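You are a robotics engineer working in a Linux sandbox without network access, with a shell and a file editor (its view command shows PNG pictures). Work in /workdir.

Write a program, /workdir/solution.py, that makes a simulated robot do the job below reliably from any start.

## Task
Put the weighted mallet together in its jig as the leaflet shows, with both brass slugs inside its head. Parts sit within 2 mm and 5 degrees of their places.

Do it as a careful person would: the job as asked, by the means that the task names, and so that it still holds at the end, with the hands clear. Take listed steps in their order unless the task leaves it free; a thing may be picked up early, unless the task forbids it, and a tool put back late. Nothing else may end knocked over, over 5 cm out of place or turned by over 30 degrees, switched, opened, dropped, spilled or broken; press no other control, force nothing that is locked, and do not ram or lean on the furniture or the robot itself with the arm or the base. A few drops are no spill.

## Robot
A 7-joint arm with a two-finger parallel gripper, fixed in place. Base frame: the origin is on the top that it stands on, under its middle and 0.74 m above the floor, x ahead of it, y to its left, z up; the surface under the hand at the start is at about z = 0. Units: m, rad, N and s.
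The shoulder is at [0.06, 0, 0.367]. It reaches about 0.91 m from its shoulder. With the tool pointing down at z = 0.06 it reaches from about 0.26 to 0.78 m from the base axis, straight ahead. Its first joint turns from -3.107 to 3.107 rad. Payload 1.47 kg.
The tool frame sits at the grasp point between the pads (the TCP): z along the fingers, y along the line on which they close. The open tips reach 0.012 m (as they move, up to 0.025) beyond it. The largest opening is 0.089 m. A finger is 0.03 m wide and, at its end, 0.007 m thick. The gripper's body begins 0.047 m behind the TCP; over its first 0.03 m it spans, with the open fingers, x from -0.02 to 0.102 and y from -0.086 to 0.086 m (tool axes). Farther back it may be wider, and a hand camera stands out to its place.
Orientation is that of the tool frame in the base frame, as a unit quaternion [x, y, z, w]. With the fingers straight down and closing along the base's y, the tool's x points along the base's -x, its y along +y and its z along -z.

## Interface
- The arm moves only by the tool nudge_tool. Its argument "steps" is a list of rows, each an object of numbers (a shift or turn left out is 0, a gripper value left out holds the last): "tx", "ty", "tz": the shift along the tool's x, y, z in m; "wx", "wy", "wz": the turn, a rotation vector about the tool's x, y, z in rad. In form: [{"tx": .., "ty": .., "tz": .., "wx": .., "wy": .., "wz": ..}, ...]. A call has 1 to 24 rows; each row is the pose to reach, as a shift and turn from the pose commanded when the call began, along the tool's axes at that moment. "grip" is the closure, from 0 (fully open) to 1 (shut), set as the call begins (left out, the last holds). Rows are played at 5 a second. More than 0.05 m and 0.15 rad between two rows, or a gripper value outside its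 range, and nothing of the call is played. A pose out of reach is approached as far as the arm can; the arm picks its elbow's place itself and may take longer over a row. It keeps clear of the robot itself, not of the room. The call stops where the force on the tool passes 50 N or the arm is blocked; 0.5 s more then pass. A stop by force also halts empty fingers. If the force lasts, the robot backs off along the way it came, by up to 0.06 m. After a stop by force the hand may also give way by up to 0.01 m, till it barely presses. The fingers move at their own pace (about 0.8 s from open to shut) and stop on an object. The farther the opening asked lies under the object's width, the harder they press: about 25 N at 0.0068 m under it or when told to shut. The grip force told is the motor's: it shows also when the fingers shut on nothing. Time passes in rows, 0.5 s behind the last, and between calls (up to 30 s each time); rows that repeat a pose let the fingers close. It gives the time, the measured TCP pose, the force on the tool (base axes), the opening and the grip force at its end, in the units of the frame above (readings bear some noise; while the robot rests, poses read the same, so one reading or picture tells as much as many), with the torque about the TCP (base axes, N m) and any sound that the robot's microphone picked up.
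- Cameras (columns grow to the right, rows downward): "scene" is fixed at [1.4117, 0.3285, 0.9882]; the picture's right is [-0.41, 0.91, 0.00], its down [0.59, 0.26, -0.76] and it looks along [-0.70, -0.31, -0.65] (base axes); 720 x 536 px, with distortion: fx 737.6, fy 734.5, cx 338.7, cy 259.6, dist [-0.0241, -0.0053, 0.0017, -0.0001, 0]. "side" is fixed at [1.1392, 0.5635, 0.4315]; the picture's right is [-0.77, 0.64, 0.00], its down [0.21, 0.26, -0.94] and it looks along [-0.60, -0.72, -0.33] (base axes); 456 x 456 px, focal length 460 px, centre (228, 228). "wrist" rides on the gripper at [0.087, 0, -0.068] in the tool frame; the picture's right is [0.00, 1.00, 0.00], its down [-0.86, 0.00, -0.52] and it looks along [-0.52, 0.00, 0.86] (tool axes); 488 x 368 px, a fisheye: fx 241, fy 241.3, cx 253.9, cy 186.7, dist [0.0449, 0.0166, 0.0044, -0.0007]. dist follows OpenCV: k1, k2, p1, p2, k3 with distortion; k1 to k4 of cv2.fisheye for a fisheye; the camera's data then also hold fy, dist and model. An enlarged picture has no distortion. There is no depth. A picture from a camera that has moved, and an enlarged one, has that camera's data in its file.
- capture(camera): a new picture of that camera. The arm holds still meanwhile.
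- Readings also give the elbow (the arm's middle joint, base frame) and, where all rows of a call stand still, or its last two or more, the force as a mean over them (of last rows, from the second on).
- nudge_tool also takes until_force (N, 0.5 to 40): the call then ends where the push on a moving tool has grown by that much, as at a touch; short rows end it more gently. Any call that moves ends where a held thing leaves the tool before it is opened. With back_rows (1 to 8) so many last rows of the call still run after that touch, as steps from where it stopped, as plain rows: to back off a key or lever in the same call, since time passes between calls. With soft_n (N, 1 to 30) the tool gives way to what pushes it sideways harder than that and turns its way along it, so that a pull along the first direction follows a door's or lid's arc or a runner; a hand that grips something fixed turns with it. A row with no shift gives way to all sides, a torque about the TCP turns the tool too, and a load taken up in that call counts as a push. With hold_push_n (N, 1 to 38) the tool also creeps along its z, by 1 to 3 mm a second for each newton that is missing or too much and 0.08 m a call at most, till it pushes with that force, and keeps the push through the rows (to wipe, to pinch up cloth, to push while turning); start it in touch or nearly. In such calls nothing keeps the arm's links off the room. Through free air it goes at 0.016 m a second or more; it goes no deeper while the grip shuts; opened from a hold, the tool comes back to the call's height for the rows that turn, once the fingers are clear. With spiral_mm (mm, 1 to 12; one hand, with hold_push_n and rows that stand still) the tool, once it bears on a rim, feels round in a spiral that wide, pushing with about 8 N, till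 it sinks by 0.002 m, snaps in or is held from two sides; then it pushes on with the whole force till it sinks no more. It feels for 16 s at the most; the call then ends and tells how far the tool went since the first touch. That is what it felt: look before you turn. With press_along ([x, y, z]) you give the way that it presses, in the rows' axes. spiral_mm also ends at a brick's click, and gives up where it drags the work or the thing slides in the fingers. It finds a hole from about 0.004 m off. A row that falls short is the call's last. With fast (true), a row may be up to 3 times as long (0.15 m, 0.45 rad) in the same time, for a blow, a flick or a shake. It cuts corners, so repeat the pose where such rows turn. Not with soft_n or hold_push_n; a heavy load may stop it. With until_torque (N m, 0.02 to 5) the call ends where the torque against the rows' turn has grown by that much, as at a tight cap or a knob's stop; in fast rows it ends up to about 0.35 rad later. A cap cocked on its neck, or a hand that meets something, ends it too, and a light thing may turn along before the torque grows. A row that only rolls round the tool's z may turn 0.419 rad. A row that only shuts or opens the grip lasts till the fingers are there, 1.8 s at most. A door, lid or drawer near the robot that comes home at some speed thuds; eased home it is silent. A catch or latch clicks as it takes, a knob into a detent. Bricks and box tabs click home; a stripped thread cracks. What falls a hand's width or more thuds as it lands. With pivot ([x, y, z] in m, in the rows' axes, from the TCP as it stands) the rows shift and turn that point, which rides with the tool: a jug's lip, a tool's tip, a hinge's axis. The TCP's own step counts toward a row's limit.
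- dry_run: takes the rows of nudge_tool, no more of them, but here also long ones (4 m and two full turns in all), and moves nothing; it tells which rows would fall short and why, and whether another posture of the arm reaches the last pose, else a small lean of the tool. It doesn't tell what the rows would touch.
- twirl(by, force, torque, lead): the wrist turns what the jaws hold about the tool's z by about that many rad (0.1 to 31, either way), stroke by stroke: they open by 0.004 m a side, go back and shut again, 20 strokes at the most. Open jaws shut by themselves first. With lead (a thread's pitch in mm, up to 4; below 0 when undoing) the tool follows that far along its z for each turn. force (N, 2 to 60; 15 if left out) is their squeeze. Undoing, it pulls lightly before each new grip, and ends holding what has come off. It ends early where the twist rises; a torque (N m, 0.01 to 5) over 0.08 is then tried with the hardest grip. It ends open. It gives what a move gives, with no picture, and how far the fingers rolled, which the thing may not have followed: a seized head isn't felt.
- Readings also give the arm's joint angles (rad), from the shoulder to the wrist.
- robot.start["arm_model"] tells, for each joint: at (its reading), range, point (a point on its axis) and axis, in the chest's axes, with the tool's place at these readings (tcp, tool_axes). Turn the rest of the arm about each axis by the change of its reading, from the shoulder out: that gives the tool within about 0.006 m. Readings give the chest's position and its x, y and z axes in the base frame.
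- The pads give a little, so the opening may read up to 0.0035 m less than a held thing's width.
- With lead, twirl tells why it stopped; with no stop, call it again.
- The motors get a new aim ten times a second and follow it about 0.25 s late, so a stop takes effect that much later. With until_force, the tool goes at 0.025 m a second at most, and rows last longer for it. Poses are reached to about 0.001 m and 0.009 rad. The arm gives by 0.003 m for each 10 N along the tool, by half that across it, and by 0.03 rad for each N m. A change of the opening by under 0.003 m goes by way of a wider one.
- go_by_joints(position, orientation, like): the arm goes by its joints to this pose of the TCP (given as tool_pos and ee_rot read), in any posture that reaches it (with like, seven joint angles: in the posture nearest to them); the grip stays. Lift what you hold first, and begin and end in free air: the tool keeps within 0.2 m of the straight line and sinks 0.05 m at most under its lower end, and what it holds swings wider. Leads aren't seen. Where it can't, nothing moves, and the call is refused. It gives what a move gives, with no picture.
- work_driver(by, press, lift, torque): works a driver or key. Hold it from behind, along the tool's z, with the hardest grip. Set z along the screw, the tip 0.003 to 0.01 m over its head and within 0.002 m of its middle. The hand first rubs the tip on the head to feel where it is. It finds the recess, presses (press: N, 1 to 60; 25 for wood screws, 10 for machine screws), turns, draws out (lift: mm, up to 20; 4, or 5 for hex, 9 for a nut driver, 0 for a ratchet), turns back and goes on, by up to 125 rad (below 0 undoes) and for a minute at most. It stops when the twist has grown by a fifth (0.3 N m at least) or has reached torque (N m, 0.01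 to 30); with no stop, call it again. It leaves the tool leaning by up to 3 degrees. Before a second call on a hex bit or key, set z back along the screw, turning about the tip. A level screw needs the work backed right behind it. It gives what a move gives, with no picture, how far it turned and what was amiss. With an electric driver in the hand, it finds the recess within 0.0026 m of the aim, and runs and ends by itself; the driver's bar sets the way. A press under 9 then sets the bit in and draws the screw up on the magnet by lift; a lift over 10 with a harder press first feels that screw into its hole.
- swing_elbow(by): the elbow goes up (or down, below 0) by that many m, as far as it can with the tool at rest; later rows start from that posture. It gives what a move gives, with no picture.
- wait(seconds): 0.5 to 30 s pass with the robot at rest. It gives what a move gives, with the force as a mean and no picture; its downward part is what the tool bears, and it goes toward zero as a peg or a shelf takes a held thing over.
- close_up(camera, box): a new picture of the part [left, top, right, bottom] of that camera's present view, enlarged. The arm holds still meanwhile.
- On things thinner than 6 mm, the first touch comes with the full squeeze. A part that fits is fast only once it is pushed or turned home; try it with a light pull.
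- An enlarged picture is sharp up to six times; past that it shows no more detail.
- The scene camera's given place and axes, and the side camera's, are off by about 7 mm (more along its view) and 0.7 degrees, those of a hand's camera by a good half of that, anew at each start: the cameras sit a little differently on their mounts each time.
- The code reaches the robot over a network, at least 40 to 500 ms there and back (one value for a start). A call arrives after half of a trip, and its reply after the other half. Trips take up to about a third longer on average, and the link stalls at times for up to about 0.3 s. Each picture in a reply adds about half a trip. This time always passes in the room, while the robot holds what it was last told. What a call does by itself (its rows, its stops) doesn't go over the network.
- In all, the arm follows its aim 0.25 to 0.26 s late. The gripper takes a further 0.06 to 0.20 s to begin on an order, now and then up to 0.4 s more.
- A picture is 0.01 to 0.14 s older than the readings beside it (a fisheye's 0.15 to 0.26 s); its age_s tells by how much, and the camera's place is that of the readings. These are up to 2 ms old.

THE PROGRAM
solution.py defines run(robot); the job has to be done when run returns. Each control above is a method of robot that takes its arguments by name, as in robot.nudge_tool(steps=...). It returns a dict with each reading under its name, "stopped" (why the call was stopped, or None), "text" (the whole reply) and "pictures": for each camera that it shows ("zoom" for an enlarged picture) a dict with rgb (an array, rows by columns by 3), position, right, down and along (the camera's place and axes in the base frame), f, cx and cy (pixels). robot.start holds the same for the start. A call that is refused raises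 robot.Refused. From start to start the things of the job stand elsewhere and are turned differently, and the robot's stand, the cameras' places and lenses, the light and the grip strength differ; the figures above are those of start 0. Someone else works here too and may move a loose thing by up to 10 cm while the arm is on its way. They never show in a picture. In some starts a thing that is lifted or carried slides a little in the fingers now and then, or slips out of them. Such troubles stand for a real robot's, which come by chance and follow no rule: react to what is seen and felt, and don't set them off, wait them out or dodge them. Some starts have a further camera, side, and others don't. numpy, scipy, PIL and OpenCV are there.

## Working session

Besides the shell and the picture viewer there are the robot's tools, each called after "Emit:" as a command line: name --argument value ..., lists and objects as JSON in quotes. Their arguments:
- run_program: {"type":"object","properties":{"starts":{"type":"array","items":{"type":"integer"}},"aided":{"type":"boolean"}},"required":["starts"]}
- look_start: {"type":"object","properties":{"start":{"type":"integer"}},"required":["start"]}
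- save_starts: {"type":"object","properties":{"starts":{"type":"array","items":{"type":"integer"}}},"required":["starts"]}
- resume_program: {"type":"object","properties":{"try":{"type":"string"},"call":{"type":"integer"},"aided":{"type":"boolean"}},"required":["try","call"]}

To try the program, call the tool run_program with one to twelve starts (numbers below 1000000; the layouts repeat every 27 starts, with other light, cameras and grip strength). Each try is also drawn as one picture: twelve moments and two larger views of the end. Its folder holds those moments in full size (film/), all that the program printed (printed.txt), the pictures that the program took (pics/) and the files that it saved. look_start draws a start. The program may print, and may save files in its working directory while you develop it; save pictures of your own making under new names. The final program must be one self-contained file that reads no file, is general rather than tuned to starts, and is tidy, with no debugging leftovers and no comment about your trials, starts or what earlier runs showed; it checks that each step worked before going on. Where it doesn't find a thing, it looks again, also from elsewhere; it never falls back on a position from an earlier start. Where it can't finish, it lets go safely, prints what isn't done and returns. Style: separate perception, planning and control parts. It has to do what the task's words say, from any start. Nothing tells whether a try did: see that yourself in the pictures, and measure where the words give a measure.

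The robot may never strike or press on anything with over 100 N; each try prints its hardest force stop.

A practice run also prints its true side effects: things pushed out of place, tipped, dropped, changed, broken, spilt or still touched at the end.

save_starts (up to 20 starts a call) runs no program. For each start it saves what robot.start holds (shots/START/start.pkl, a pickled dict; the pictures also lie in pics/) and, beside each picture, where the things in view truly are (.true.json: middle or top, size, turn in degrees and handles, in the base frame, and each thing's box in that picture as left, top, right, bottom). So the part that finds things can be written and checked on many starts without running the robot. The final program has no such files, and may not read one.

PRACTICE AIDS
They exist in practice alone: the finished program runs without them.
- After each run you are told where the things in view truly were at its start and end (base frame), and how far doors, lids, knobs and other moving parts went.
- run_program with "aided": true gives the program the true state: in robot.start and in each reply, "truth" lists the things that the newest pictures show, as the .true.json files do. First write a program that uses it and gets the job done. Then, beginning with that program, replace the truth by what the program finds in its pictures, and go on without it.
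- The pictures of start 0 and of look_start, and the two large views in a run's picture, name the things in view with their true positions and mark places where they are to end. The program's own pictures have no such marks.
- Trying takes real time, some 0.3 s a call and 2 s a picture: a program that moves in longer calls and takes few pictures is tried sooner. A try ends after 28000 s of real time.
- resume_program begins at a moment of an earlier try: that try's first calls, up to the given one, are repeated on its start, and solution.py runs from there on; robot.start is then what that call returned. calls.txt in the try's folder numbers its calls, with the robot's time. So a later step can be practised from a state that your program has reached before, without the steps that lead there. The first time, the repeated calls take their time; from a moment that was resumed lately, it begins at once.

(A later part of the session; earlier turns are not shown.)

```bash
cd /workdir && cat src/g_planning.py
```

```text
# =============================================================================
# Planning: holds, ways in and out, routes and places to look from
# =============================================================================

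GRASP_PLAY, TIGHT_PLAY, RELEASE_PLAY = 0.007, 0.003, 0.004
GRIP_STATIONS = {CHEEK: (0, 0.018, -0.018, 0.035, -0.035), CORE: (0, 0.008, -0.008), DOWEL: (0, 0.016, -0.016),
                 SLUG: (0, 0.006, -0.006, 0.01, -0.01, 0.014, -0.014), HANDLE: (0, -0.01, 0.015, 0.03)}
POST_STATIONS = (0, 0.006, -0.006, 0.012, -0.012)
PAD_POINTS = grid(np.linspace(-PAD_HALF_WIDTH, PAD_HALF_WIDTH, 15), [0], np.linspace(-PAD_LENGTH, 0, 19))
SELF_MARGIN = 0.011     # the robot does not go nearer to its own stand than about this


@dataclass(eq=False)
class Hold:
    pose: np.ndarray        # of the tool, in the part's frame
    width: float
    play: float             # between each finger and the part, when they are open
    cost: float = 0.0
    is_square: bool = True  # the pads lie flat on the part

    @property
    def opening(self):
        return self.width + 2 * self.play


@dataclass(eq=False)
class Access:
    """A way for the hand to come to a part at its berth, or to bring it there."""
    hold: Hold
    part: np.ndarray        # the part's pose, in the one of its like turns that the hold refers to
    path: np.ndarray        # the tool's poses: hovering, at the entry, at the berth
    joints: np.ndarray      # when hovering
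    cost: float


@dataclass
class Lookout:
    pose: np.ndarray
    joints: np.ndarray
    cost: float


def holds_of(shape, pose, awkward=False):
    """Holds for a part that rests in this pose, the best first.

    awkward adds those for a tight spot: with little play, leaning sideways, or by a rod's two ends.
    """
    up = upmost_axis(pose)
    is_post = shape.is_round and up[2] != 0
    axes = [Y] if is_post else [axis for axis in np.eye(3) if not axis @ up and shape.extent(axis) < 0.07
                                and (awkward or not (shape.is_round and axis[2]))]
    sides = (1,) if sum(up @ same[:3, :3] @ up > 0.99 for same in shape.turns) > 1 else (1, -1)
    deepest = shape.extent(up) - (0.0013 if shape.is_round else 0.0025)
    depths = {min(depth, deepest) for depth in ((0.0105, 0.021, 0.032) if is_post else (0.0105, 0.0215))}
    stances = [(tilt * DEG, 0) for tilt in range(-70, 71, 10)]
    if awkward and not shape.is_round:
        stances += itertools.product((0, -20 * DEG, 20 * DEG), np.array([15, -15, 22, -22]) * DEG)
    holds = [_hold(shape, up, axis * side, *stance, depth, station)
             for axis, side, stance, depth, station in itertools.product(
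                 axes, sides, stances, depths, POST_STATIONS if is_post else GRIP_STATIONS[shape])]
    holds = list(filter(None, holds))
    if awkward:
        holds += [replace(hold, play=TIGHT_PLAY, cost=hold.cost + 1) for hold in holds if hold.is_square]
    return sorted(holds, key=lambda hold: hold.cost)


def _hold(shape, up, across, tilt, roll, depth, station):
    """The hold with the fingers closing along across, and their lowest corner so deep under the part's top."""
    along = np.abs(np.cross(across, up))
    width, height, length = (shape.extent(axis) for axis in (across, up, along))
    rotation = np.column_stack([np.cross(across, -up), across, -up]) @ turn(Y * tilt) @ turn(X * roll)
    width = width * np.cos(roll) + 0.4 * height * abs(np.sin(roll))
    tip = tip_reach(width)
    pad = (PAD_POINTS + Z * tip) @ rotation.T
    level = height / 2 - depth - (pad @ up).min() + (width / 2 + GRASP_PLAY + 0.004) * abs(np.sin(roll))
    middle = pad[pad @ up + level < height / 2].mean(0)
    pose = pose_of(up * level + along * (station - middle @ along) - across * (middle @ across), rotation)
    steps = np.linspace(-0.5, 0.5, 57)
    face = (np.outer(steps * shape.size[2], Z) if shape.is_round and not across[2] else
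            grid(steps[::4] * min(length, 0.14), steps[::4] * height) @ np.array([along, up]))
    x, _, z = moved(inverse(pose), face).T
    border = 0.001 if shape.is_round and not up[2] else 0.0025
    contact = face[(np.abs(x) < PAD_HALF_WIDTH - border) & (z < tip - border) & (z > tip - PAD_LENGTH)]
    extent = np.sqrt(12 * contact.var(0).sum()) if len(contact) > 2 else 0
    body = min(np.min(box.distance(moved(pose, BODY_BALLS[:, :3])) - BODY_BALLS[:, 3]) for box in shape.boxes)
    if extent < 0.0045 or body < 0:
        return None
    cost = (0.6 * (tilt / (30 * DEG)) ** 2 + 0.008 / extent + 30 * abs(station) + 12 * abs(roll)
            + 0.3 * (depth > 0.03) + 1.0 * (depth < 0.011 and not shape.is_round))
    return Hold(pose, width, GRASP_PLAY, cost, not roll)


def between(poses, step=0.012):
    """Poses in small steps along straight lines through these, which are all turned alike."""
    return np.array([shifted(a, (b[:3, 3] - a[:3, 3]) * share) for a, b in zip(poses, poses[1:])
                     for share in np.linspace(0, 1, int(gap(a, b)[0] / step) + 2)])


class Planner:
    def __init__(self, kinematics, world):
        self.kinematics, self.world = kinematics, world
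        self.stand = Room(STAND)
        self.barred = []        # poses of the tool that have proved to be out of reach
        self.random = np.random.default_rng(0)

    # ---- taking a part and putting it down

    def access(self, shape, berth, hold, room, near):
        """The best way for the hand to be at the berth with this hold, coming from the posture near; or None."""
        parts = berth.pose @ np.array(shape.turns)
        tools = parts @ hold.pose
        wrists = tools[:, :3, 3] - 0.247 * tools[:, :3, 2]
        possible = (tools[:, 2, 2] < -0.3) & (np.linalg.norm(wrists - SHOULDER, axis=1) < 0.73)
        possible[possible] = [not self._is_barred(tool) for tool in tools[possible]]
        hand = np.vstack([finger_balls(hold.width), hand_balls(hold.opening)])
        if possible.any():
            possible[possible] = room.for_hand(tools[possible], hand, 0.001) > 0
        if not possible.any():
            return None
        parts, tools = parts[possible], tools[possible]
        numbers, joints = self.kinematics.postures(tools)
        costs = (self.kinematics.strain(joints) + 0.5 * distance_of(near, joints)
                 + self._tightness(tools, hand, room)[numbers])
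        loaded = np.vstack([hand_balls(hold.opening), part_balls(shape, inverse(hold.pose))])
        paths, best = {}, None
        for k in np.argsort(costs):
            number = numbers[k]
            if best and costs[k] > best.cost - 0.2:
                break
            if number not in paths:
                paths[number] = self._way_out(tools[number], berth.rise, hand, loaded, room)
            hover = None if paths[number] is None else self._follow(paths[number], joints[k], loaded, room)
            if hover is not None:
                cost = (costs[k] + max(np.diff(self.kinematics.strain(np.array([joints[k], hover])))[0], 0)
                        + self._tightness(between(paths[number]), hand, room).max()
                        - self._tightness(tools[[number]], hand, room)[0])
                if not best or cost < best.cost:
                    best = Access(hold, parts[number], paths[number], hover, cost)
        return best

    def _is_barred(self, tool):
        return any(np.all(np.array(gap(tool, pose)) < (0.006, 8 * DEG)) for pose in self.barred)

    def _tightness(self, tools, hand, room):
        """A cost for coming near to things, and a higher one for coming near to the robot's stand."""
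        return (150 * np.maximum(0.004 - room.for_hand(tools, hand, -1), 0)
                + 800 * np.maximum(SELF_MARGIN - self.stand.for_hand(tools, hand, -1), 0))

    def _way_out(self, tool, rise, hand, loaded, room):
        """Hovering pose, entry and berth for the tool; from the entry it goes up or back along the fingers."""
        entry = shifted(tool, Z * rise)
        if room.for_hand(between([tool, entry], 0.005), hand).min() < 0:
            return None
        options = []
        for way in (Z, unit(Z - tool[:3, 2]), -tool[:3, 2]):
            line = np.tile(entry, (22, 1, 1))
            line[:, :3, 3] += np.outer(np.arange(22) * 0.008, way)
            is_open = np.cumprod(room.for_hand(line, loaded) > 0).astype(bool)
            is_free = room.for_hand(line, loaded, room.cruise_floor) > CRUISE_MARGIN + 0.003
            if np.any(is_open & is_free):
                end = np.argmax(is_open & is_free)
                options.append((self._tightness(line[:end + 1], hand, room).max() + 0.02 * end, line[end]))
            if tool[2, 2] < -0.999:
                break
        return np.array([min(options, key=lambda option: option[0])[1], entry, tool]) if options else None

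    def _follow(self, path, joints, loaded, room):
        """The posture at the hovering end of a path, given the one at its berth; None if the arm can't follow."""
        postures, reached = self.kinematics.solve(path, np.tile(joints, (len(path), 1)), rounds=9)
        works = (reached.all() and np.abs(postures - joints).max() < 0.9 and room.for_arm(self.kinematics, postures).min() > 0
                 and room.for_cruise(self.kinematics, postures[:1], loaded)[0] > 0)
        return postures[0] if works else None

    def berth_of(self, thing):
        """The berth of a loose thing: it has to rise till it is free of what it lies on or in."""
        rises = np.arange(0.008, 0.06, 0.002)
        room = Room.of(self.world, but=[thing]).for_hand(np.array([shifted(thing.pose, Z * rise) for rise in rises]),
                                                         part_balls(thing.shape, np.eye(4)))
        return Berth(thing.pose, rises[np.argmax(room > 0.002)])

    def move(self, thing, berth, holds=None, but=()):
        """The best pair of accesses for taking a thing and putting it down at the berth, or None."""
        room, source = Room.of(self.world, but=[thing, *but]), self.berth_of(thing)
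        best, lowest = None, np.inf
        for hold in holds or holds_of(thing.shape, thing.pose):
            if hold.cost > lowest - 1.5:
                break
            place = self.access(thing.shape, berth, replace(hold, play=RELEASE_PLAY), room, facing(berth.pose))
            if place and hold.cost + place.cost < lowest:
                pick = self.access(thing.shape, source, hold, room, place.joints)
                if pick and hold.cost + pick.cost + place.cost < lowest:
                    best, lowest = (pick, place), hold.cost + pick.cost + place.cost
        return best

    def detour(self, thing, berth, is_bench):
        """For a part that can't go straight to the berth: a move to a free spot, and the spot.

        If possible it is laid so that it can go on from there; else it is only got out of its corner.
        """
        shape, room, source = thing.shape, Room.of(self.world, but=[thing]), self.berth_of(thing)
        holds = holds_of(shape, thing.pose, awkward=True)
        can_take = functools.cache(lambda hold: self.access(shape, source, hold, room, facing(thing.pose)))
        if not any(map(can_take, holds)):
            return None, None
        rests = [shape.rests[shape is DOWEL], shape.rest_of(thing.pose)]
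        for is_last_leg, rest in zip((True, False), rests):
            for spot in itertools.islice(self.free_spots(thing, rest, is_bench), 0, 60, 3):
                is_help = is_last_leg or gap(spot.pose, thing.pose)[0] > 0.07
                plan = is_help and self.move(thing, spot, filter(can_take, holds))
                if plan and (not is_last_leg or self.move(Thing(shape, spot.pose), berth, but=[thing])):
                    return plan, spot
        return None, None

    def free_spots(self, thing, rest, is_bench):
        """Berths on the bench for a part that rests so: in easy reach and away from all else, the nearest first."""
        room = Room.of(self.world, but=[thing])
        steps = np.arange(-0.6, 0.61, 0.04)
        places = grid(steps, steps) + SHOULDER[:2]
        places = places[np.abs(np.linalg.norm(places - SHOULDER[:2], axis=1) - 0.49) < 0.15]
        places = places[np.argsort(np.linalg.norm(places - thing.position[:2], axis=1))]
        lying = pose_of(rotation=rest)
        balls = part_balls(thing.shape, lying) + (0, 0, 0, 0.025 + 0.015 * thing.shape.is_round)
        yaws = [0] if thing.shape.is_round and rest[2, 2] > 0.7 else np.array([0, 40, -40, 90, -90]) * DEG
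        for (x, y), yaw in itertools.product(places, yaws):
            frame = flat_pose(x, y, -thing.shape.lowest(lying), yaw_of(thing.pose) + yaw)
            ground = moved(frame, balls[:, :3])[:, None] * (1, 1, 0) + circle(balls[0, 3] + 0.01, 0, 6)
            if room.for_hand(frame[None], balls, -1)[0] > 0 and is_bench(ground.reshape(-1, 3)).all():
                yield Berth(frame @ lying)

    # ---- getting about

    def route(self, start, goal, balls, but=()):
        """Postures from start to goal between which the joints can move evenly, or None."""
        room = Room.of(self.world, but)
        ends = np.array([start, goal])
        leeway = np.minimum(room.for_cruise(self.kinematics, ends, balls), 0) - 0.002

        def is_clear(a, b):
            line = np.linspace(nodes[a], nodes[b], int(distance_of(nodes[a], nodes[b]) / 0.015) + 3)
            allowed = min([0] + [leeway[k] for k in (a, b) if k < 2])
            return room.for_cruise(self.kinematics, line, balls).min() >= allowed

        nodes = ends
        for scatter in (0, 0.15, 0.4, 0.8):
            extra = self._waypoints(start, goal, scatter)
            nodes = np.vstack([nodes, extra[room.for_cruise(self.kinematics, extra, balls) > 0.004]])
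            lengths = distance_of(nodes[:, None], nodes) + 0.05
            checked = set()
            for _ in range(150):
                earlier = dijkstra(lengths, indices=0, return_predecessors=True)[1]
                if earlier[1] < 0:
                    break
                chain = [1]
                while chain[0]:
                    chain.insert(0, earlier[chain[0]])
                for edge in zip(chain, chain[1:]):
                    if edge not in checked and not is_clear(*edge):
                        lengths[edge] = lengths[edge[::-1]] = 0
                        break
                    checked.add(edge)
                else:
                    return nodes[chain[1:]]
        return None

    def stages(self, start, route):
        """The route cut into stages on each of which the tool keeps near a straight line."""
        def cut(a, b):
            places = self.kinematics.forward(np.linspace(a, b, 9))[0][:, :3, 3]
            if np.abs(places - np.linspace(places[0], places[-1], 9)).max() < 0.04 and np.abs(b - a).max() < 2.5:
                return [b]
            return cut(a, (a + b) / 2) + cut((a + b) / 2, b)

        return np.array([stage for a, b in zip([start, *route], route) for stage in cut(a, b)])

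    def _waypoints(self, start, goal, scatter):
        """Postures about the direct way, with the hand raised and drawn towards a middle reach."""
        shares, lifts, pulls = grid(np.linspace(0, 1, 5), (0.04, 0.1, 0.2, 0.32), (0, 0.5, 1)).T
        seeds = start + shares[:, None] * (goal - start) + scatter * self.random.normal(size=(len(shares), 7))
        tools = self.kinematics.forward(seeds)[0]
        outward = tools[:, :2, 3] - SHOULDER[:2]
        tools[:, :2, 3] += pulls[:, None] * (0.42 * unit(outward) - outward)
        tools[:, 2, 3] = np.maximum(tools[:, 2, 3], self.world.cruise_level + 0.01) + lifts
        return self.kinematics.solve(tools, seeds, rounds=8)[0]

    def lookouts(self, point, heights, balls):
        """Poses of the tool and postures from which the hand's camera sees the point, unhindered."""
        tools = []
        for height, yaw, tilt in itertools.product(heights, np.arange(0, 360, 20) * DEG, (0, -20 * DEG, 20 * DEG)):
            camera = pose_of(rotation=turn(Z * yaw) @ TOOL_DOWN @ turn(Y * tilt)) @ CAMERA_MOUNT
            sight = camera[:3, :3] @ (0, 0.15, 1)
            camera[:3, 3] = point + sight * height / sight[2]
            if not hidden(camera[:3, 3], point[None], STAND + self.world.backdrop())[0]:
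                tools.append(camera @ inverse(CAMERA_MOUNT))
        if not tools:
            return []
        tools = np.array(tools)
        numbers, joints = self.kinematics.postures(tools)
        if not len(numbers):
            return []
        costs = self.kinematics.strain(joints) + 4 * (1 + tools[numbers, 2, 2])
        is_free = Room.of(self.world).for_cruise(self.kinematics, joints, balls) > 0.005
        return [Lookout(tools[k], posture, cost) for k, posture, cost in zip(numbers[is_free], joints[is_free], costs[is_free])]


def distance_of(a, b):
    """About how far the hand travels between two postures."""
    return np.linalg.norm((a - b) * JOINT_WEIGHTS, axis=-1)


def facing(pose):
    """A plain posture that is turned towards a place."""
    x, y, _ = pose[:3, 3] - SHOULDER
    return np.array([np.arctan2(y, x), 0.3, 0, 2.2, 0, 0.9, 0])
```

```bash
cd /workdir && cat src/h_control.py
```

```text
# =============================================================================
# Control
# =============================================================================

ROWS_PER_CALL = 24
ENTRY_GAP = 0.006       # a part is lined up this far above the point where it goes in


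class OutOfReach(Trouble):
    """The arm can't go there."""


class Arm:
    """Moves the arm and the fingers. Every move is taken from the measured pose."""

    def __init__(self, robot):
        self.robot = robot
        self._read(robot.start)

    def _read(self, reply):
        self.pose = pose_of(reply['tool_pos'], Rotation.from_quat(reply['ee_rot']).as_matrix())
        self.joints = np.array(reply['joint angles'])
        self.opening = reply['gripper_width']
        self.force = np.array(reply.get('mean force', reply['ft_force']))
        self.stopped = reply['stopped']

    def _rows(self, poses):
        twists = [twist_to(np.eye(4), inverse(self.pose) @ pose) for pose in poses]
        return [dict(zip(('tx', 'ty', 'tz', 'wx', 'wy', 'wz'), map(float, twist))) for twist in twists]

    def _steps(self, corners, step):
        poses = []
        for a, b in zip([self.pose] + corners, corners):
            distance, angle = gap(a, b)
            count = int(max(distance / step, angle / 0.1)) + 1
            poses += [nudged(a, twist_to(a, b) * (k + 1) / count) for k in range(count)]
        return poses

    def can_follow(self, corners):
        return 'would fall short' not in self.robot.dry_run(steps=self._rows(corners))

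    def glide(self, corners, step=0.02, **options):
        """Goes along straight lines through the poses; tells whether it got to the last without a stop."""
        poses = self._steps(list(corners), step)
        poses.append(poses[-1])
        for first in range(0, len(poses), ROWS_PER_CALL):
            some = poses[first:first + ROWS_PER_CALL]
            self._read(self.robot.nudge_tool(steps=self._rows(some), **options))
            if self.stopped:
                return False
            distance, angle = gap(self.pose, some[-1])
            if distance > 0.007 or angle > 0.07:
                raise OutOfReach('the arm fell short of its aim')
        return True

    def shift(self, by, step=0.02, **options):
        return self.glide([shifted(self.pose, by)], step, **options)

    def go_by_joints(self, pose, joints):
        try:
            self._read(self.robot.go_by_joints(position=pose[:3, 3].tolist(), like=joints.tolist(),
                                               orientation=Rotation.from_matrix(pose[:3, :3]).as_quat().tolist()))
        except self.robot.Refused as refusal:
            raise OutOfReach(f'the arm does not go there ({refusal})') from None
        return not self.stopped

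    def set_opening(self, opening):
        """Opens the fingers that wide; with 0 they grip as hard as they can."""
        self._read(self.robot.nudge_tool(steps=[{'tz': 0.0}], grip=float(np.clip(1 - opening / FULL_OPENING, 0, 1))))

    def rest(self):
        self._read(self.robot.wait(seconds=0.5))

    def holds(self, width):
        return max(width - 0.0055, 0.004) < self.opening < width + 0.004


@dataclass
class Load:
    """A part in the hand."""
    shape: Shape
    pose: np.ndarray        # in the tool's frame
    width: float

    def hold(self):
        return Hold(inverse(self.pose), self.width, RELEASE_PLAY)


class Hand:
    """Gets about, takes parts and puts them down, and notices when one leaves the fingers."""

    def __init__(self, arm, eyes, planner, world):
        self.arm, self.eyes, self.planner, self.world = arm, eyes, planner, world
        self.load = None
        self.way_out = []       # poses that lead back up from where the hand is at work

    # ---- getting about

    def balls(self):
        """What the hand takes up, with its load."""
        hand = hand_balls(self.arm.opening)
        return np.vstack([hand, part_balls(self.load.shape, self.load.pose)]) if self.load else hand

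    def travel(self, pose, joints):
        route = self.planner.route(self.arm.joints, joints, self.balls())
        if route is None:
            raise OutOfReach('there is no free way')
        stages = self.planner.stages(self.arm.joints, route)
        poses = self.planner.kinematics.forward(stages)[0]
        poses[-1] = pose
        for waypoint, posture in zip(poses, stages):
            self.arm.go_by_joints(waypoint, posture)
            self._check_move()
        self.arm.rest()
        self.check_load()

    def move(self, poses, step=0.012):
        self.arm.glide(poses, step)
        self._check_move()

    def feel(self, pose, step, force):
        """Goes towards the pose till it meets that force; tells whether it got there."""
        arrived = self.arm.glide([pose], step, until_force=force)
        self.check_load()
        return arrived

    def back_out(self):
        """Goes back up to where the hand can travel."""
        ahead = [pose for pose in self.way_out if pose[2, 3] > self.arm.pose[2, 3] + 0.002]
        if ahead:
            self.move(ahead)
        self.way_out = []

    def _check_move(self):
        self.check_load()
        if self.arm.stopped:
            raise Trouble(f'the arm was stopped ({self.arm.stopped})')

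    def check_load(self):
        if self.load and not self.arm.holds(self.load.width):
            shape = self.load.shape
            self.world.fallen, self.load = Thing(shape, self.arm.pose @ self.load.pose), None
            raise Trouble(f'the {shape.name} has left the fingers')

    # ---- taking a part

    def take(self, thing, pick):
        """Hovers over a part, looks at it and picks it up; False if it has to be planned anew."""
        self.arm.set_opening(pick.hold.opening)
        self._come_to(pick)
        wide = self.eyes.wide()
        self.eyes.scan(wide)
        if thing not in self.world.loose or not self.eyes.measure(thing, wide):
            self.world.forget(thing)
            return False
        pick = self.planner.access(thing.shape, self.planner.berth_of(thing), pick.hold,
                                   Room.of(self.world, but=[thing]), self.arm.joints)
        if not pick or np.any(np.array(gap(pick.path[0], self.arm.pose)) > (0.035, 0.3)) or not self._can_follow(pick):
            return False
        self._grasp(thing, pick)
        return True

    def _come_to(self, access):
        try:
            self.travel(access.path[0], access.joints)
        except OutOfReach:
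            self.planner.barred.append(access.path[2])
            raise

    def _can_follow(self, access):
        works = self.arm.can_follow(access.path)
        if not works:
            self.planner.barred.append(access.path[2])
        return works

    def _grasp(self, thing, pick):
        arm, hold, (hover, entry, grasp) = self.arm, pick.hold, pick.path
        self.move([hover], 0.02)
        self.way_out = [entry, hover]
        if not (self.feel(entry, 0.006, 4) and self.feel(grasp, 0.005, 4)) and gap(arm.pose, grasp)[0] > 0.0015:
            self.world.forget(thing)
            raise Trouble(f'the fingers met something on their way to the {thing.shape.name}')
        in_hand = inverse(arm.pose) @ pick.part
        arm.set_opening(0)
        if not arm.holds(hold.width):
            arm.set_opening(hold.opening)
            self.world.forget(thing)
            raise Trouble(f'the fingers did not close on the {thing.shape.name}')
        self.world.loose.remove(thing)
        self.load = Load(thing.shape, squared(in_hand, hold), hold.width)
        self._leave(pick)

    def _leave(self, access):
        """Leaves a berth by the way that was planned, taken from where the hand is."""
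        self.way_out = [shifted(self.arm.pose, pose[:3, 3] - access.path[2, :3, 3]) for pose in access.path[1::-1]]
        self.back_out()

    # ---- putting a part down

    def access_to(self, berth):
        """The way to bring the load to the berth as it is held, or None."""
        return self.planner.access(self.load.shape, berth, self.load.hold(), Room.of(self.world), self.arm.joints)

    def see_load(self, mates=()):
        """Measures how the load sits in the fingers; tells whether that worked."""
        pose = self.eyes.held(self.load.shape, self.load.pose, mates)
        if pose is not None:
            self.load.pose = pose
        return pose is not None

    def bring(self, berth):
        """Carries the load to hover over the berth; gives the access, or None if it can't get there as it is held."""
        for _ in range(4):
            place, planned = self.access_to(berth), self.load.pose
            if not place:
                return None
            self._come_to(place)
            self.see_load()
            if np.all(np.array(gap(planned, self.load.pose)) < (0.003, 0.06)) and self._can_follow(place):
                self.way_out = list(place.path[1::-1])
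                return place
        return None

    def tool_for(self, pose):
        """The tool's pose that puts the load at this one."""
        return self.load.shape.nearest_turn(pose, self.arm.pose @ self.load.pose) @ inverse(self.load.pose)

    def let_go(self, place):
        self.arm.set_opening(self.load.hold().opening)
        self.load = None
        self._leave(place)

    def put_down(self, berth):
        """Lays the load on the bench; tells whether it could get there."""
        shape, place = self.load.shape, self.bring(berth)
        if place:
            self.move([self.tool_for(shifted(berth.pose, Z * berth.rise))])
            self.feel(self.tool_for(shifted(berth.pose, -Z * 0.002)), 0.002, 3)
            self.world.loose.append(Thing(shape, berth.pose, 0.004))
            self.let_go(place)
        return place is not None

    def lay_aside(self):
        """Lays the load on a free spot of the bench; failing that, sets it down gently where the hand is."""
        thing = Thing(self.load.shape, self.arm.pose @ self.load.pose)
        for rest in thing.shape.rests:
            spots = itertools.islice(self.planner.free_spots(thing, rest, self.eyes.is_bench), 60)
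            if any(self.put_down(spot) for spot in spots):
                return
        self.way_out = [self.arm.pose]
        self.feel(shifted(self.arm.pose, -Z * (thing.shape.lowest(self.arm.pose @ self.load.pose) + 0.002)), 0.003, 3)
        self.arm.set_opening(self.load.hold().opening)
        self.world.fallen, self.load = thing, None
        self.back_out()

    def insert(self, step, seat, mates):
        """Puts the load into its seat, led by its mates, a dictionary of built parts and their seats.

        Tells whether it could get there as it is held.
        """
        arm, shape = self.arm, self.load.shape
        place = self.bring(step.berth(seat))
        if not place:
            return False

        def goal(offset=(0, 0)):
            lead = np.mean([mate.position - pose[:3, 3] for mate, pose in mates.items()] or [np.zeros(3)], 0)
            return self.tool_for(shifted(step.berth(seat).pose, np.r_[lead[:2] + seat[:2, :2] @ offset, 0]))

        for offset in 0.0012 * np.array([(0, 0), (0, 0), (0, 1), (0, -1), (1, 0), (-1, 0)]):
            self.move([shifted(goal(), Z * step.berth(seat).rise)])
            self.see_load(mates)
            home = goal(offset)
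            self.move([shifted(home, Z * step.berth(seat).rise)])
            self.feel(shifted(home, -Z * 0.0012 * (not step.drop)), 0.002, step.force)
            short = arm.pose[2, 3] - home[2, 3]
            if short < 0.002 and (not self.see_load() or arm.pose[2, 3] - goal()[2, 3] < 0.004):
                self.let_go(place)
                return True
            self.move([shifted(arm.pose, Z * (step.berth(seat).rise - short))])
        raise Trouble(f'the {shape.name} does not go in')


def squared(in_hand, hold):
    """A part's pose in the tool's frame, once the pads have centred it and turned it flat to them."""
    if not hold.is_square:
        return in_hand
    planned = inverse(hold.pose)
    return nudged(planned, twist_to(planned, in_hand) * (1, 0, 1, 0, 1, 0))
```

```bash
cd /workdir && cat src/i_job.py; cat debug.py; cat relog.py; cat build.sh show.sh ed.py
```

```text
# =============================================================================
# The job
# =============================================================================

@dataclass(eq=False)
class Step:
    """One part of the mallet."""
    name: str
    shape: Shape
    place: tuple            # in the jig's frame
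    depth: float            # how deep the hand puts it in
    force: float            # how hard it may be pushed
    mate: Shape = None      # what it joins
    drop: float = 0.0       # how far it slides on by itself

    def berth(self, seat):
        return Berth(shifted(seat, Z * self.drop), self.depth + ENTRY_GAP)


SIDES = (('right', -1), ('left', 1))
STEPS = [Step('lower cheek', CHEEK, (0, 0, 0.02), 0.008, 10),
         *(Step(f'{end} {side} dowel', DOWEL, (a * HOLE_X, b * HOLE_Y, 0.04), 0.016, 14, CHEEK)
           for side, b in SIDES for end, a in (('front', -1), ('rear', 1))),
         *(Step(f'{side} core', CORE, (0, b * HOLE_Y, 0.04), 0.04, 12, CHEEK) for side, b in SIDES),
         *(Step(f'{side} slug', SLUG, (0, b * HOLE_Y, 0.0395), 0.011, 10, CORE, drop=0.013) for side, b in SIDES),
         Step('handle', HANDLE, (NECK_TO_MIDDLE, 0, 0.04), 0.024, 4, CORE),
         Step('upper cheek', CHEEK, (0, 0, 0.06), 0.016, 15)]
TALLEST_PART = 0.068


class Scout:
    """Takes the hand's camera to where it sees what is wanted."""

    def __init__(self, hand):
        self.hand, self.arm, self.eyes, self.planner, self.world = hand, hand.arm, hand.eyes, hand.planner, hand.world

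    def look_at(self, point, heights, unlike=()):
        """Goes to where the camera sees the point, turned away from the poses in unlike; gives the view or None."""
        def cost(lookout):
            turned = min([gap(lookout.pose, pose)[1] for pose in unlike] + [1.6])
            return lookout.cost + 0.6 * distance_of(self.arm.joints, lookout.joints) - 3 * turned

        for lookout in sorted(self.planner.lookouts(point, heights, self.hand.balls()), key=cost)[:4]:
            with suppress(OutOfReach):
                self.hand.travel(lookout.pose, lookout.joints)
                return self.eyes.wide()
        return None

    def look_round(self, point, heights, count):
        """Views of a point from several sides."""
        visited = []
        for _ in range(count):
            view = self.look_at(point, heights, visited)
            if view is None:
                return
            visited.append(self.arm.pose)
            yield view

    def survey(self):
        """Finds the jig and what stands round it, and learns how the hand's camera sits."""
        world, eyes, arm = self.world, self.eyes, self.arm
        self.hand.move([shifted(arm.pose, Z * max(0.335 - arm.pose[2, 3], 0.0))], 0.02)
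        if world.jig is None:
            self._spot_jig()
        eyes.spot_backdrop(eyes.overviews)
        views = []
        for view in self.look_round(moved(world.jig, (0.06, 0, 0.02)), (0.4, 0.45), 4):
            eyes.sight_jig(view)
            eyes.scan(eyes.corrected(view))
            views.append(view)
        eyes.overviews += [eyes.corrected(view) for view in views]
        is_plain = eyes.spot_backdrop(views + [eyes.first['scene']])
        world.backdrop_doubt, world.cruise_level = 0.008 if is_plain else 0.03, TALLEST_PART + 0.004
        for view in self.look_round(moved(world.jig, (0, 0, 0.02)), (0.19,), 3):
            eyes.sight_jig(view)
            eyes.scan(eyes.corrected(view))
        if eyes.mount_doubt > 0.002:
            raise Trouble('the jig could not be measured')

    def _spot_jig(self):
        """Finds the jig in the first pictures or, failing that, from high above the bench."""
        eyes = self.eyes
        if eyes.spot_jig(eyes.overviews):
            return
        for angle in np.array([0, 45, -45, 90, -90]) * DEG:
            view = self.look_at(moved(flat_pose(*SHOULDER[:2], 0, angle), 0.42 * X), (0.42, 0.47))
            if view and eyes.spot_jig([view, eyes.wide('scene')]):
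                return
        raise Trouble('the jig is not to be seen')

    def find(self, shape):
        """The loose parts of this shape, those nearest to the jig's head first; searches if none is known."""
        world = self.world
        if not world.loose_of(shape):
            places = [thing.position for thing in world.gone if thing.shape is shape]
            self.search(shape, places[-1] if places else world.jig[:3, 3])
        return sorted(world.loose_of(shape), key=lambda thing: np.linalg.norm(thing.position - world.jig[:3, 3]))

    def search(self, shape, start):
        """Looks for one more part of this shape, first about the start and then all over the bench."""
        world, eyes = self.world, self.eyes
        missing, examined = world.missing(shape), []
        for view in self._sweep(start * (1, 1, 0) + Z * 0.015, 0.3 if shape is HANDLE else 0.25):
            eyes.scan(view)
            for place in eyes.suspects(shape, view)[:3]:
                if world.missing(shape) == missing and all(np.linalg.norm(place - other) > 0.03 for other in examined):
                    examined.append(place)
                    self.examine(shape, place)
            if world.missing(shape) < missing:
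                return
        raise Trouble(f'the {shape.name} is not to be seen')

    def _sweep(self, start, height):
        """Views of the start from two sides, those of the fixed cameras, and then views of the rest of the bench."""
        unseen = self.eyes.bench_points()
        views = itertools.chain(self.look_round(start, (height, height + 0.08), 2),
                                (self.eyes.wide(camera) for camera in self.eyes.first if camera != 'wrist'))
        for _ in range(40):
            view = next(views, None)
            if view is None and len(unseen):
                point = unseen[np.linalg.norm(unseen - start, axis=1).argmin()]
                unseen = unseen[np.linalg.norm(unseen - point, axis=1) > 0.05]
                view = self.look_at(point, (0.25, 0.33))
            if view and len(unseen):
                is_near = np.linalg.norm(unseen - view.eye, axis=1) < 0.45
                unseen = unseen[~(is_near & view.shows(unseen, self.world.blinds(), border=25))]
            if view:
                yield view

    def examine(self, shape, place):
        """Looks from several sides at what may be a part; if it is one, it is entered."""
        views = []
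        for _ in self.look_round(place, (0.25, 0.32) if shape is HANDLE else (0.19, 0.26), 4):
            views += filter(None, [self.eyes.around(shape, place)])
            thing = self.eyes.fallen(shape, place, views) if len(views) > 2 else None
            if thing:
                self.world.loose.append(thing)
                return


class Job:
    def __init__(self, robot):
        self.world, arm = World(), Arm(robot)
        kinematics = Kinematics(robot.start)
        self.eyes = Eyes(robot, arm, kinematics, self.world)
        self.planner = Planner(kinematics, self.world)
        self.hand = Hand(arm, self.eyes, self.planner, self.world)
        self.scout = Scout(self.hand)
        self.done = {}          # for each step that is done, its part

    def run(self):
        self.persist('jig', self.scout.survey, tries=3)
        for step in STEPS:
            self.persist(step.name, lambda: self.build(step))

    def persist(self, name, action, tries=10):
        for _ in range(tries):
            try:
                self.hand.back_out()
                return action()
            except Trouble as trouble:
                print(f'{name}: {trouble}')
        raise Trouble(f'gave up on the {name}')

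    def finish(self):
        """Leaves the hand empty and clear of the work."""
        with suppress(Trouble):
            self.persist('hand', self._clear_hand, tries=3)
        left = [step.name for step in STEPS if step not in self.done]
        print(f'Not done: {", ".join(left)}.' if left else 'The mallet is put together.')

    def _clear_hand(self):
        if self.hand.load:
            self.hand.lay_aside()
        if self.world.jig is not None:
            self.scout.look_at(moved(self.world.jig, (0.06, 0, 0.02)), (0.3, 0.4))

    def seat_of(self, step):
        return self.world.jig @ pose_of(step.place)

    def build(self, step):
        """Puts one part in, and ends only when it has been seen to be home."""
        if self.world.fallen:
            self.account_for(self.world.fallen, step)
        if step in self.done:
            return
        seat = self.seat_of(step)
        if not self.hand.load:
            self.fetch(step.shape, step.berth(seat))
        mates = {thing: self.seat_of(other) for other, thing in self.done.items()
                 if other.shape is step.mate and other.place[1] * step.place[1] >= 0}
        if not self.hand.insert(step, seat, mates):
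            self.hand.lay_aside()
            raise Trouble(f'the {step.shape.name} has to be held in another way')
        if not self.confirm(step):
            self.world.fallen = Thing(step.shape, seat)
            raise Trouble(f'the {step.shape.name} is not seen to be home')

    def confirm(self, step):
        """Looks whether a step's part is home; if so, the step is done."""
        pose = self.eyes.seated(step.shape, self.seat_of(step))
        if pose is not None:
            self.enter(step, Thing(step.shape, pose))
        return pose is not None

    def enter(self, step, thing):
        self.done[step], self.world.fallen = thing, None
        self.world.built.append(thing)

    def account_for(self, fallen, step):
        """Finds a part that has left the hand: in a seat that is open to it, or else lying somewhere."""
        world, shape = self.world, fallen.shape
        alike = itertools.takewhile(lambda other: other.shape is shape, STEPS[STEPS.index(step):])
        near = [other for other in alike if other not in self.done and gap(self.seat_of(other), fallen.pose)[0] < 0.13]
        if near:
            for _ in self.scout.look_round(np.mean([self.seat_of(other)[:3, 3] for other in near], 0), (0.17, 0.22), 2):
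                if any(self.confirm(other) for other in near):
                    return
        known = world.loose_of(shape)
        self.scout.search(shape, fallen.position)
        world.fallen = None
        thing = next(thing for thing in world.loose_of(shape) if thing not in known)
        for other in near:
            if is_home(shape, thing.pose, self.seat_of(other)):
                world.loose.remove(thing)
                self.enter(other, thing)

    def fetch(self, shape, berth):
        """Ends with a part of this shape in the hand, held so that it can be put down at the berth."""
        for _ in range(6):
            thing, pick, spot = self.choose(shape, berth)
            if self.hand.take(thing, pick):
                if not spot:
                    return
                if not self.hand.put_down(spot):
                    self.hand.lay_aside()
        raise Trouble(f'the {shape.name} could not be taken')

    def choose(self, shape, berth):
        """A part, the way to take it, and the spot on which it has to be taken anew, if it has."""
        for thing in self.scout.find(shape):
            plan, spot = self.planner.move(thing, berth), None
            if not plan:
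                plan, spot = self.planner.detour(thing, berth, self.eyes.is_bench)
            if plan:
                return thing, plan[0], spot
        self.planner.barred.clear()
        self.world.forget(self.scout.find(shape)[0])
        raise Trouble(f'there is no way to take the {shape.name}')


def run(robot):
    job = Job(robot)
    try:
        job.run()
    except Trouble as trouble:
        print(f'Stopped: {trouble}.')
    finally:
        job.finish()


# ---- development only
import time as _time, pickle as _pickle, traceback as _tb
np.set_printoptions(precision=1, suppress=True, linewidth=200)
_S = dict(t=0.0, truth=[], n=0, log=[], pics=0)


class _Spy:
    def __init__(self, robot):
        self._r = robot; self.start = robot.start; self.Refused = robot.Refused; self._see(robot.start)
    def _see(self, r):
        _S['t'] = r.get('time', _S['t']); _S['truth'] = r.get('truth') or _S['truth']
    def __getattr__(self, name):
        def call(**kw):
            _S['n'] += 1
            try: r = getattr(self._r, name)(**kw)
            except self.Refused as e:
                P('REFUSED', name, e, [np.round(v, 3).tolist() for v in kw.values()] if name == 'go_by_joints' else '', 'from', _S['job'].hand.arm.pose[:3,3].round(3).tolist(), _S['job'].hand.arm.joints.round(3).tolist()); raise
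            self._see(r)
            if r.get('stopped'): P('   stop', name, r['stopped'], 'F', r.get('ft_force'))
            if 'would fall short' in r: P('   dry', r['would fall short'][:150])
            for k in r:
                if 'sound' in k or 'hear' in k or 'microphone' in k: P('   SOUND', k, r[k])
            return r
        return call


def P(*a):
    with open('dbg.txt', 'a') as f: _print(f"[{_S['n']} {_S['t']:.0f}s]", *a, file=f)


_print = print
def print(*a):
    P('!!', *a); _print(*a)


def _err(shape, pose):
    c = [np.array(t['centre']) for t in _S['truth'] if t['name'].split()[-1] == shape.name]
    return min(((pose[:3, 3] - p) * 1e3 for p in c), key=np.linalg.norm) if c else None


def _wrap(owner, name, after):
    old = owner[name] if isinstance(owner, dict) else getattr(owner, name)
    def new(*a, **k):
        t = _time.process_time(); r = old(*a, **k); _S['cpu'] = _time.process_time() - t
        after(r, *a, **k); return r
    if isinstance(owner, dict): owner[name] = new
    else: setattr(owner, name, new)


def _lastfit(r, shape, guess, views, *a, **k):
    _S['fit', shape.name] = _S['last'] = (r, guess, views)
def _fs(shape=None):
    f = _S.get(('fit', shape.name) if shape else 'last', (Fit(None),))[0]; return 'sup %.2f n %d' % (f.support, f.count)
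def _keep(tag, shape):
    if ('fit', shape.name) not in _S: return
    fit, guess, views = _S['fit', shape.name]
    _S['log'].append(dict(tag=tag, n=_S['n'], shape=shape.name, guess=guess, pose=fit.pose, views=[(v.given_pose, v.pose, [(b.pose, b.half, b.rounding) for b in v.blinds], v.focal) for v in views],
                          tint=np.median(_S['job'].eyes.tints['wrist'], 0), tool=_S['job'].hand.arm.pose, truth=_S['truth'],
                          world=[(b.pose, b.half, b.rounding) for b in _S['job'].world.blinds()]))
def _scan(r, eyes, view):
    now = {id(t): t for t in eyes.world.things() if t not in eyes.world.built}; old = _S.get('known', {})
    new = [f'+{t.shape.name}{t.position[:2].round(3).tolist()}{"" if abs(t.pose[2,2])>.9 else "LYING"} e{_err(t.shape, t.pose)}' for k, t in now.items() if k not in old]
    new += [f'-{t.shape.name}' for k, t in old.items() if k not in now and k != _S.get('taken')]
    _S['known'] = now
    if new: P('scan', view.camera, 'cpu %.1f' % _S['cpu'], ' '.join(new))
def _take(r, hand, thing, pick):
    if r: _S['taken'] = id(thing)
    P('take', thing.shape.name, r, 'tilt %.0f' % (np.arccos(min(-pick.path[2][2, 2], 1)) / DEG), 'w %.1f' % (hand.arm.opening * 1e3), 'cost %.1f' % pick.cost, 'tight' * (pick.hold.play < 0.005))
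def _held(r, eyes, shape, in_hand, mates=()):
    _keep('held', shape); P('  held', _fs(shape), None if r is None else (twist_to(in_hand, r)[[0, 1, 2, 4]] * 1e3, 'e', _err(shape, eyes.arm.pose @ r)), *[(inverse(eyes.world.jig) @ m.pose)[:2, 3] * 1e3 for m in mates])
def _seated(r, eyes, shape, pose):
    if shape is not SLUG: _keep('seated', shape)
    P('  seated', shape.name, r is not None, *(() if shape is SLUG else (_fs(shape), twist_to(pose, _S['fit', shape.name][0].pose) * 1e3)))
def _measure(r, eyes, thing, wide):
    _keep('measure', thing.shape); P('  measure', r, _fs(thing.shape), 'e', _err(thing.shape, thing.pose))
def _fallen(r, eyes, shape, place, views):
    w = eyes.world
    if ('fit', shape.name) in _S:
        _S['fit', shape.name] = (_S['ff'], pose_of(place), views); _keep('fallen', shape)
        _S['log'][-1]['things'] = [(t.shape.name, t.pose, t.doubt, t in w.built) for t in w.things()]; _S['log'][-1]['fix'] = (w.jig, w.leaflet, w.wall)
    f = _S['ff']; t = [t for t in _S['truth'] if t['name'].endswith(shape.name)]
    t = min(t, key=lambda t: np.linalg.norm(t['centre'] - place)) if t else {}
    P('  fallen', shape.name, r is not None, 'sup %.2f n %d' % (f.support, f.count), 'jig', (inverse(w.jig) @ f.pose)[:3, 3] * 1e3, 'tilt %.0f' % (np.arccos(abs(f.pose[2, 2])) / DEG), 'e', _err(shape, f.pose), 'true tilt', t.get('tilt'), 'cpu %.1f' % _S['cpu'])
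def _backdrop(r, eyes, views):
    w = eyes.world; l = inverse(w.jig) @ w.leaflet; a = inverse(w.jig) @ w.wall if w.wall is not None else np.eye(4)
    P('backdrop', r, _fs(), 'leaflet', (l[:2, 3] * 1e3), round(yaw_of(l) / DEG), 'e', _err(LEAFLET, w.leaflet @ pose_of((0, 0, .133))), 'wall', round(np.linalg.norm(a[:2, 3]), 3), round(yaw_of(a) / DEG), 'cpu %.1f' % _S['cpu'])
_wrap(globals(), 'fit_outline', _lastfit)
_wrap(Eyes, 'scan', _scan); _wrap(Hand, 'take', _take); _wrap(Eyes, 'held', _held); _wrap(Eyes, 'seated', _seated); _wrap(Eyes, 'measure', _measure); _wrap(Eyes, 'spot_backdrop', _backdrop)
_wrap(Eyes, 'sight_jig', lambda r, e, v: P('sight', r, _fs(), twist_to(np.eye(4), e.mount) * 1e3, 'jig', e.world.jig[:2, 3] * 1e3, '%.2f' % (yaw_of(e.world.jig) / DEG), 'doubt %.1f' % (e.mount_doubt * 1e3)))
_wrap(Job, '__init__', lambda r, job, robot: _S.update(job=job))
_wrap(globals(), 'fit_fallen', lambda r, *a: _S.update(ff=r)); _wrap(Eyes, 'fallen', _fallen)
_wrap(globals(), 'refit_held', lambda r, shape, *a: P('  refit', 'sup %.2f' % r.support))
_wrap(Eyes, 'suspects', lambda r, e, shape, v: P('  suspects', v.camera, shape.name, [p[:2].round(3).tolist() for p in r[:4]]))
_wrap(Planner, 'detour', lambda r, p, thing, *a: P('  detour', thing.shape.name, r[0] is not None, 'cpu %.0f' % _S['cpu']))
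_old_open = Arm.set_opening
def _open(arm, opening):
    job = _S['job']
    if job.hand.load and opening > 0:
        P('  release at', (inverse(job.world.jig) @ arm.pose @ job.hand.load.pose)[:3, 3] * 1e3, 'F', arm.force)
    _old_open(arm, opening)
Arm.set_opening = _open
DROPS = 0.0
_rng = None
_old_bring = Hand.bring
def _bring(hand, berth):
    """test only: lose the part somewhere on its way"""
    global _rng
    _rng = _rng or np.random.default_rng(int(abs(hand.world.jig[0, 3]) * 1e7) % 100000)
    key = ('dropped', len(_S['job'].done))
    if key not in _S and _rng.random() < DROPS:
        _S[key] = True
        place = hand.access_to(berth)
        if place:
            share = min(_rng.uniform(0, 1.25), 1)
            route = hand.planner.route(hand.arm.joints, place.joints, hand.balls())
            if route is not None:
                nodes = np.vstack([hand.arm.joints, route]); d = np.r_[0, np.cumsum(distance_of(nodes[1:], nodes[:-1]))]
                q = np.array([np.interp(share * d[-1], d, nodes[:, k]) for k in range(7)])
                hand.travel(hand.planner.kinematics.forward(q)[0][0], q)
                P('DROP', hand.load.shape.name, 'share %.2f' % share, (inverse(hand.world.jig) @ hand.arm.pose @ hand.load.pose)[:3, 3] * 1e3)
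                _old_open(hand.arm, hand.load.width + 0.012); _old_open(hand.arm, 0); hand.check_load()
    return _old_bring(hand, berth)
Hand.bring = _bring
_run = run
def run(robot):
    t = _time.time()
    try: _run(_Spy(robot))
    except Exception: P('CRASH', _tb.format_exc()[-1500:])
    _pickle.dump(_S['log'], open('log.pkl', 'wb'))
    P('end real %.0f cpu %.0f' % (_time.time() - t, _time.process_time()))
from dev import *
import os
class Run:
    def __init__(s, name):
        s.dir = f'/workdir/runs/{name}'; s.log = pickle.load(open(s.dir + '/log.pkl', 'rb'))
        s.meta = {f: json.load(open(f[:-4] + '.json')) for f in sorted(glob.glob(s.dir + '/pics/*.png')) if os.path.exists(f[:-4] + '.json')}
    def views(s, e):
        out = []
        for given, pose, blinds, focal in e['views']:
            f = min(s.meta, key=lambda f: np.linalg.norm(np.array(s.meta[f]['position']) - given[:3, 3]) + np.linalg.norm(np.array(s.meta[f]['along']) - given[:3, 2]) + abs(s.meta[f]['f'] - focal[0]) * 1e-3)
            v = View(loadpic(f), blinds=[Box(*b) for b in blinds]); v.pose = pose; v.balance(e['tint']); v.file = f; v.is_enlarged = 'zoom' in f; v.camera = 'wrist'
            out.append(v)
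        return out
SH = {s.name: s for s in (CHEEK, CORE, DOWEL, SLUG, HANDLE, STOPS, RACK)}
#!/bin/bash
# build.sh [final]
cd /workdir; python3 - "$1" <<'P'
import glob, sys
s = '\n\n\n'.join(open(f).read().strip('\n') for f in sorted(glob.glob('src/*.py'))) + '\n'
if sys.argv[1] != 'final': s += open('debug.py').read().replace('DROPS = 0.0', 'DROPS = ' + (sys.argv[1] or '0'))
compile(s, 'solution.py', 'exec'); open('solution.py', 'w').write(s); print(s.count('\n'), 'lines')
P
python3 -m pyflakes solution.py 2>/dev/null | head
#!/bin/bash
sed 's/array//g; s/nudge_tool stopped in //; s/: the force on the tool changed by as much as was asked; the commanded pose now lies on the row.s line, as far along as the tool got//; s/; the commanded pose is now the measured one//; s/[][(),'"'"']//g; s/  */ /g' runs/$1/dbg.txt | cut -c1-${2:-170}
def edit(p, *pairs):
    p = '/workdir/' + p; s = open(p).read()
    for a, b in pairs:
        assert s.count(a) == 1, (p, s.count(a), a[:80])
        s = s.replace(a, b)
    open(p, 'w').write(s)
def cut(p, start, end, new):
    """replace from start up to (not including) end; end None = to the file's end"""
    p = '/workdir/' + p; s = open(p).read()
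    assert s.count(start) == 1, (p, s.count(start), start)
    i = s.index(start); j = len(s) if end is None else s.index(end, i + 1)
    open(p, 'w').write(s[:i] + new + s[j:])
```

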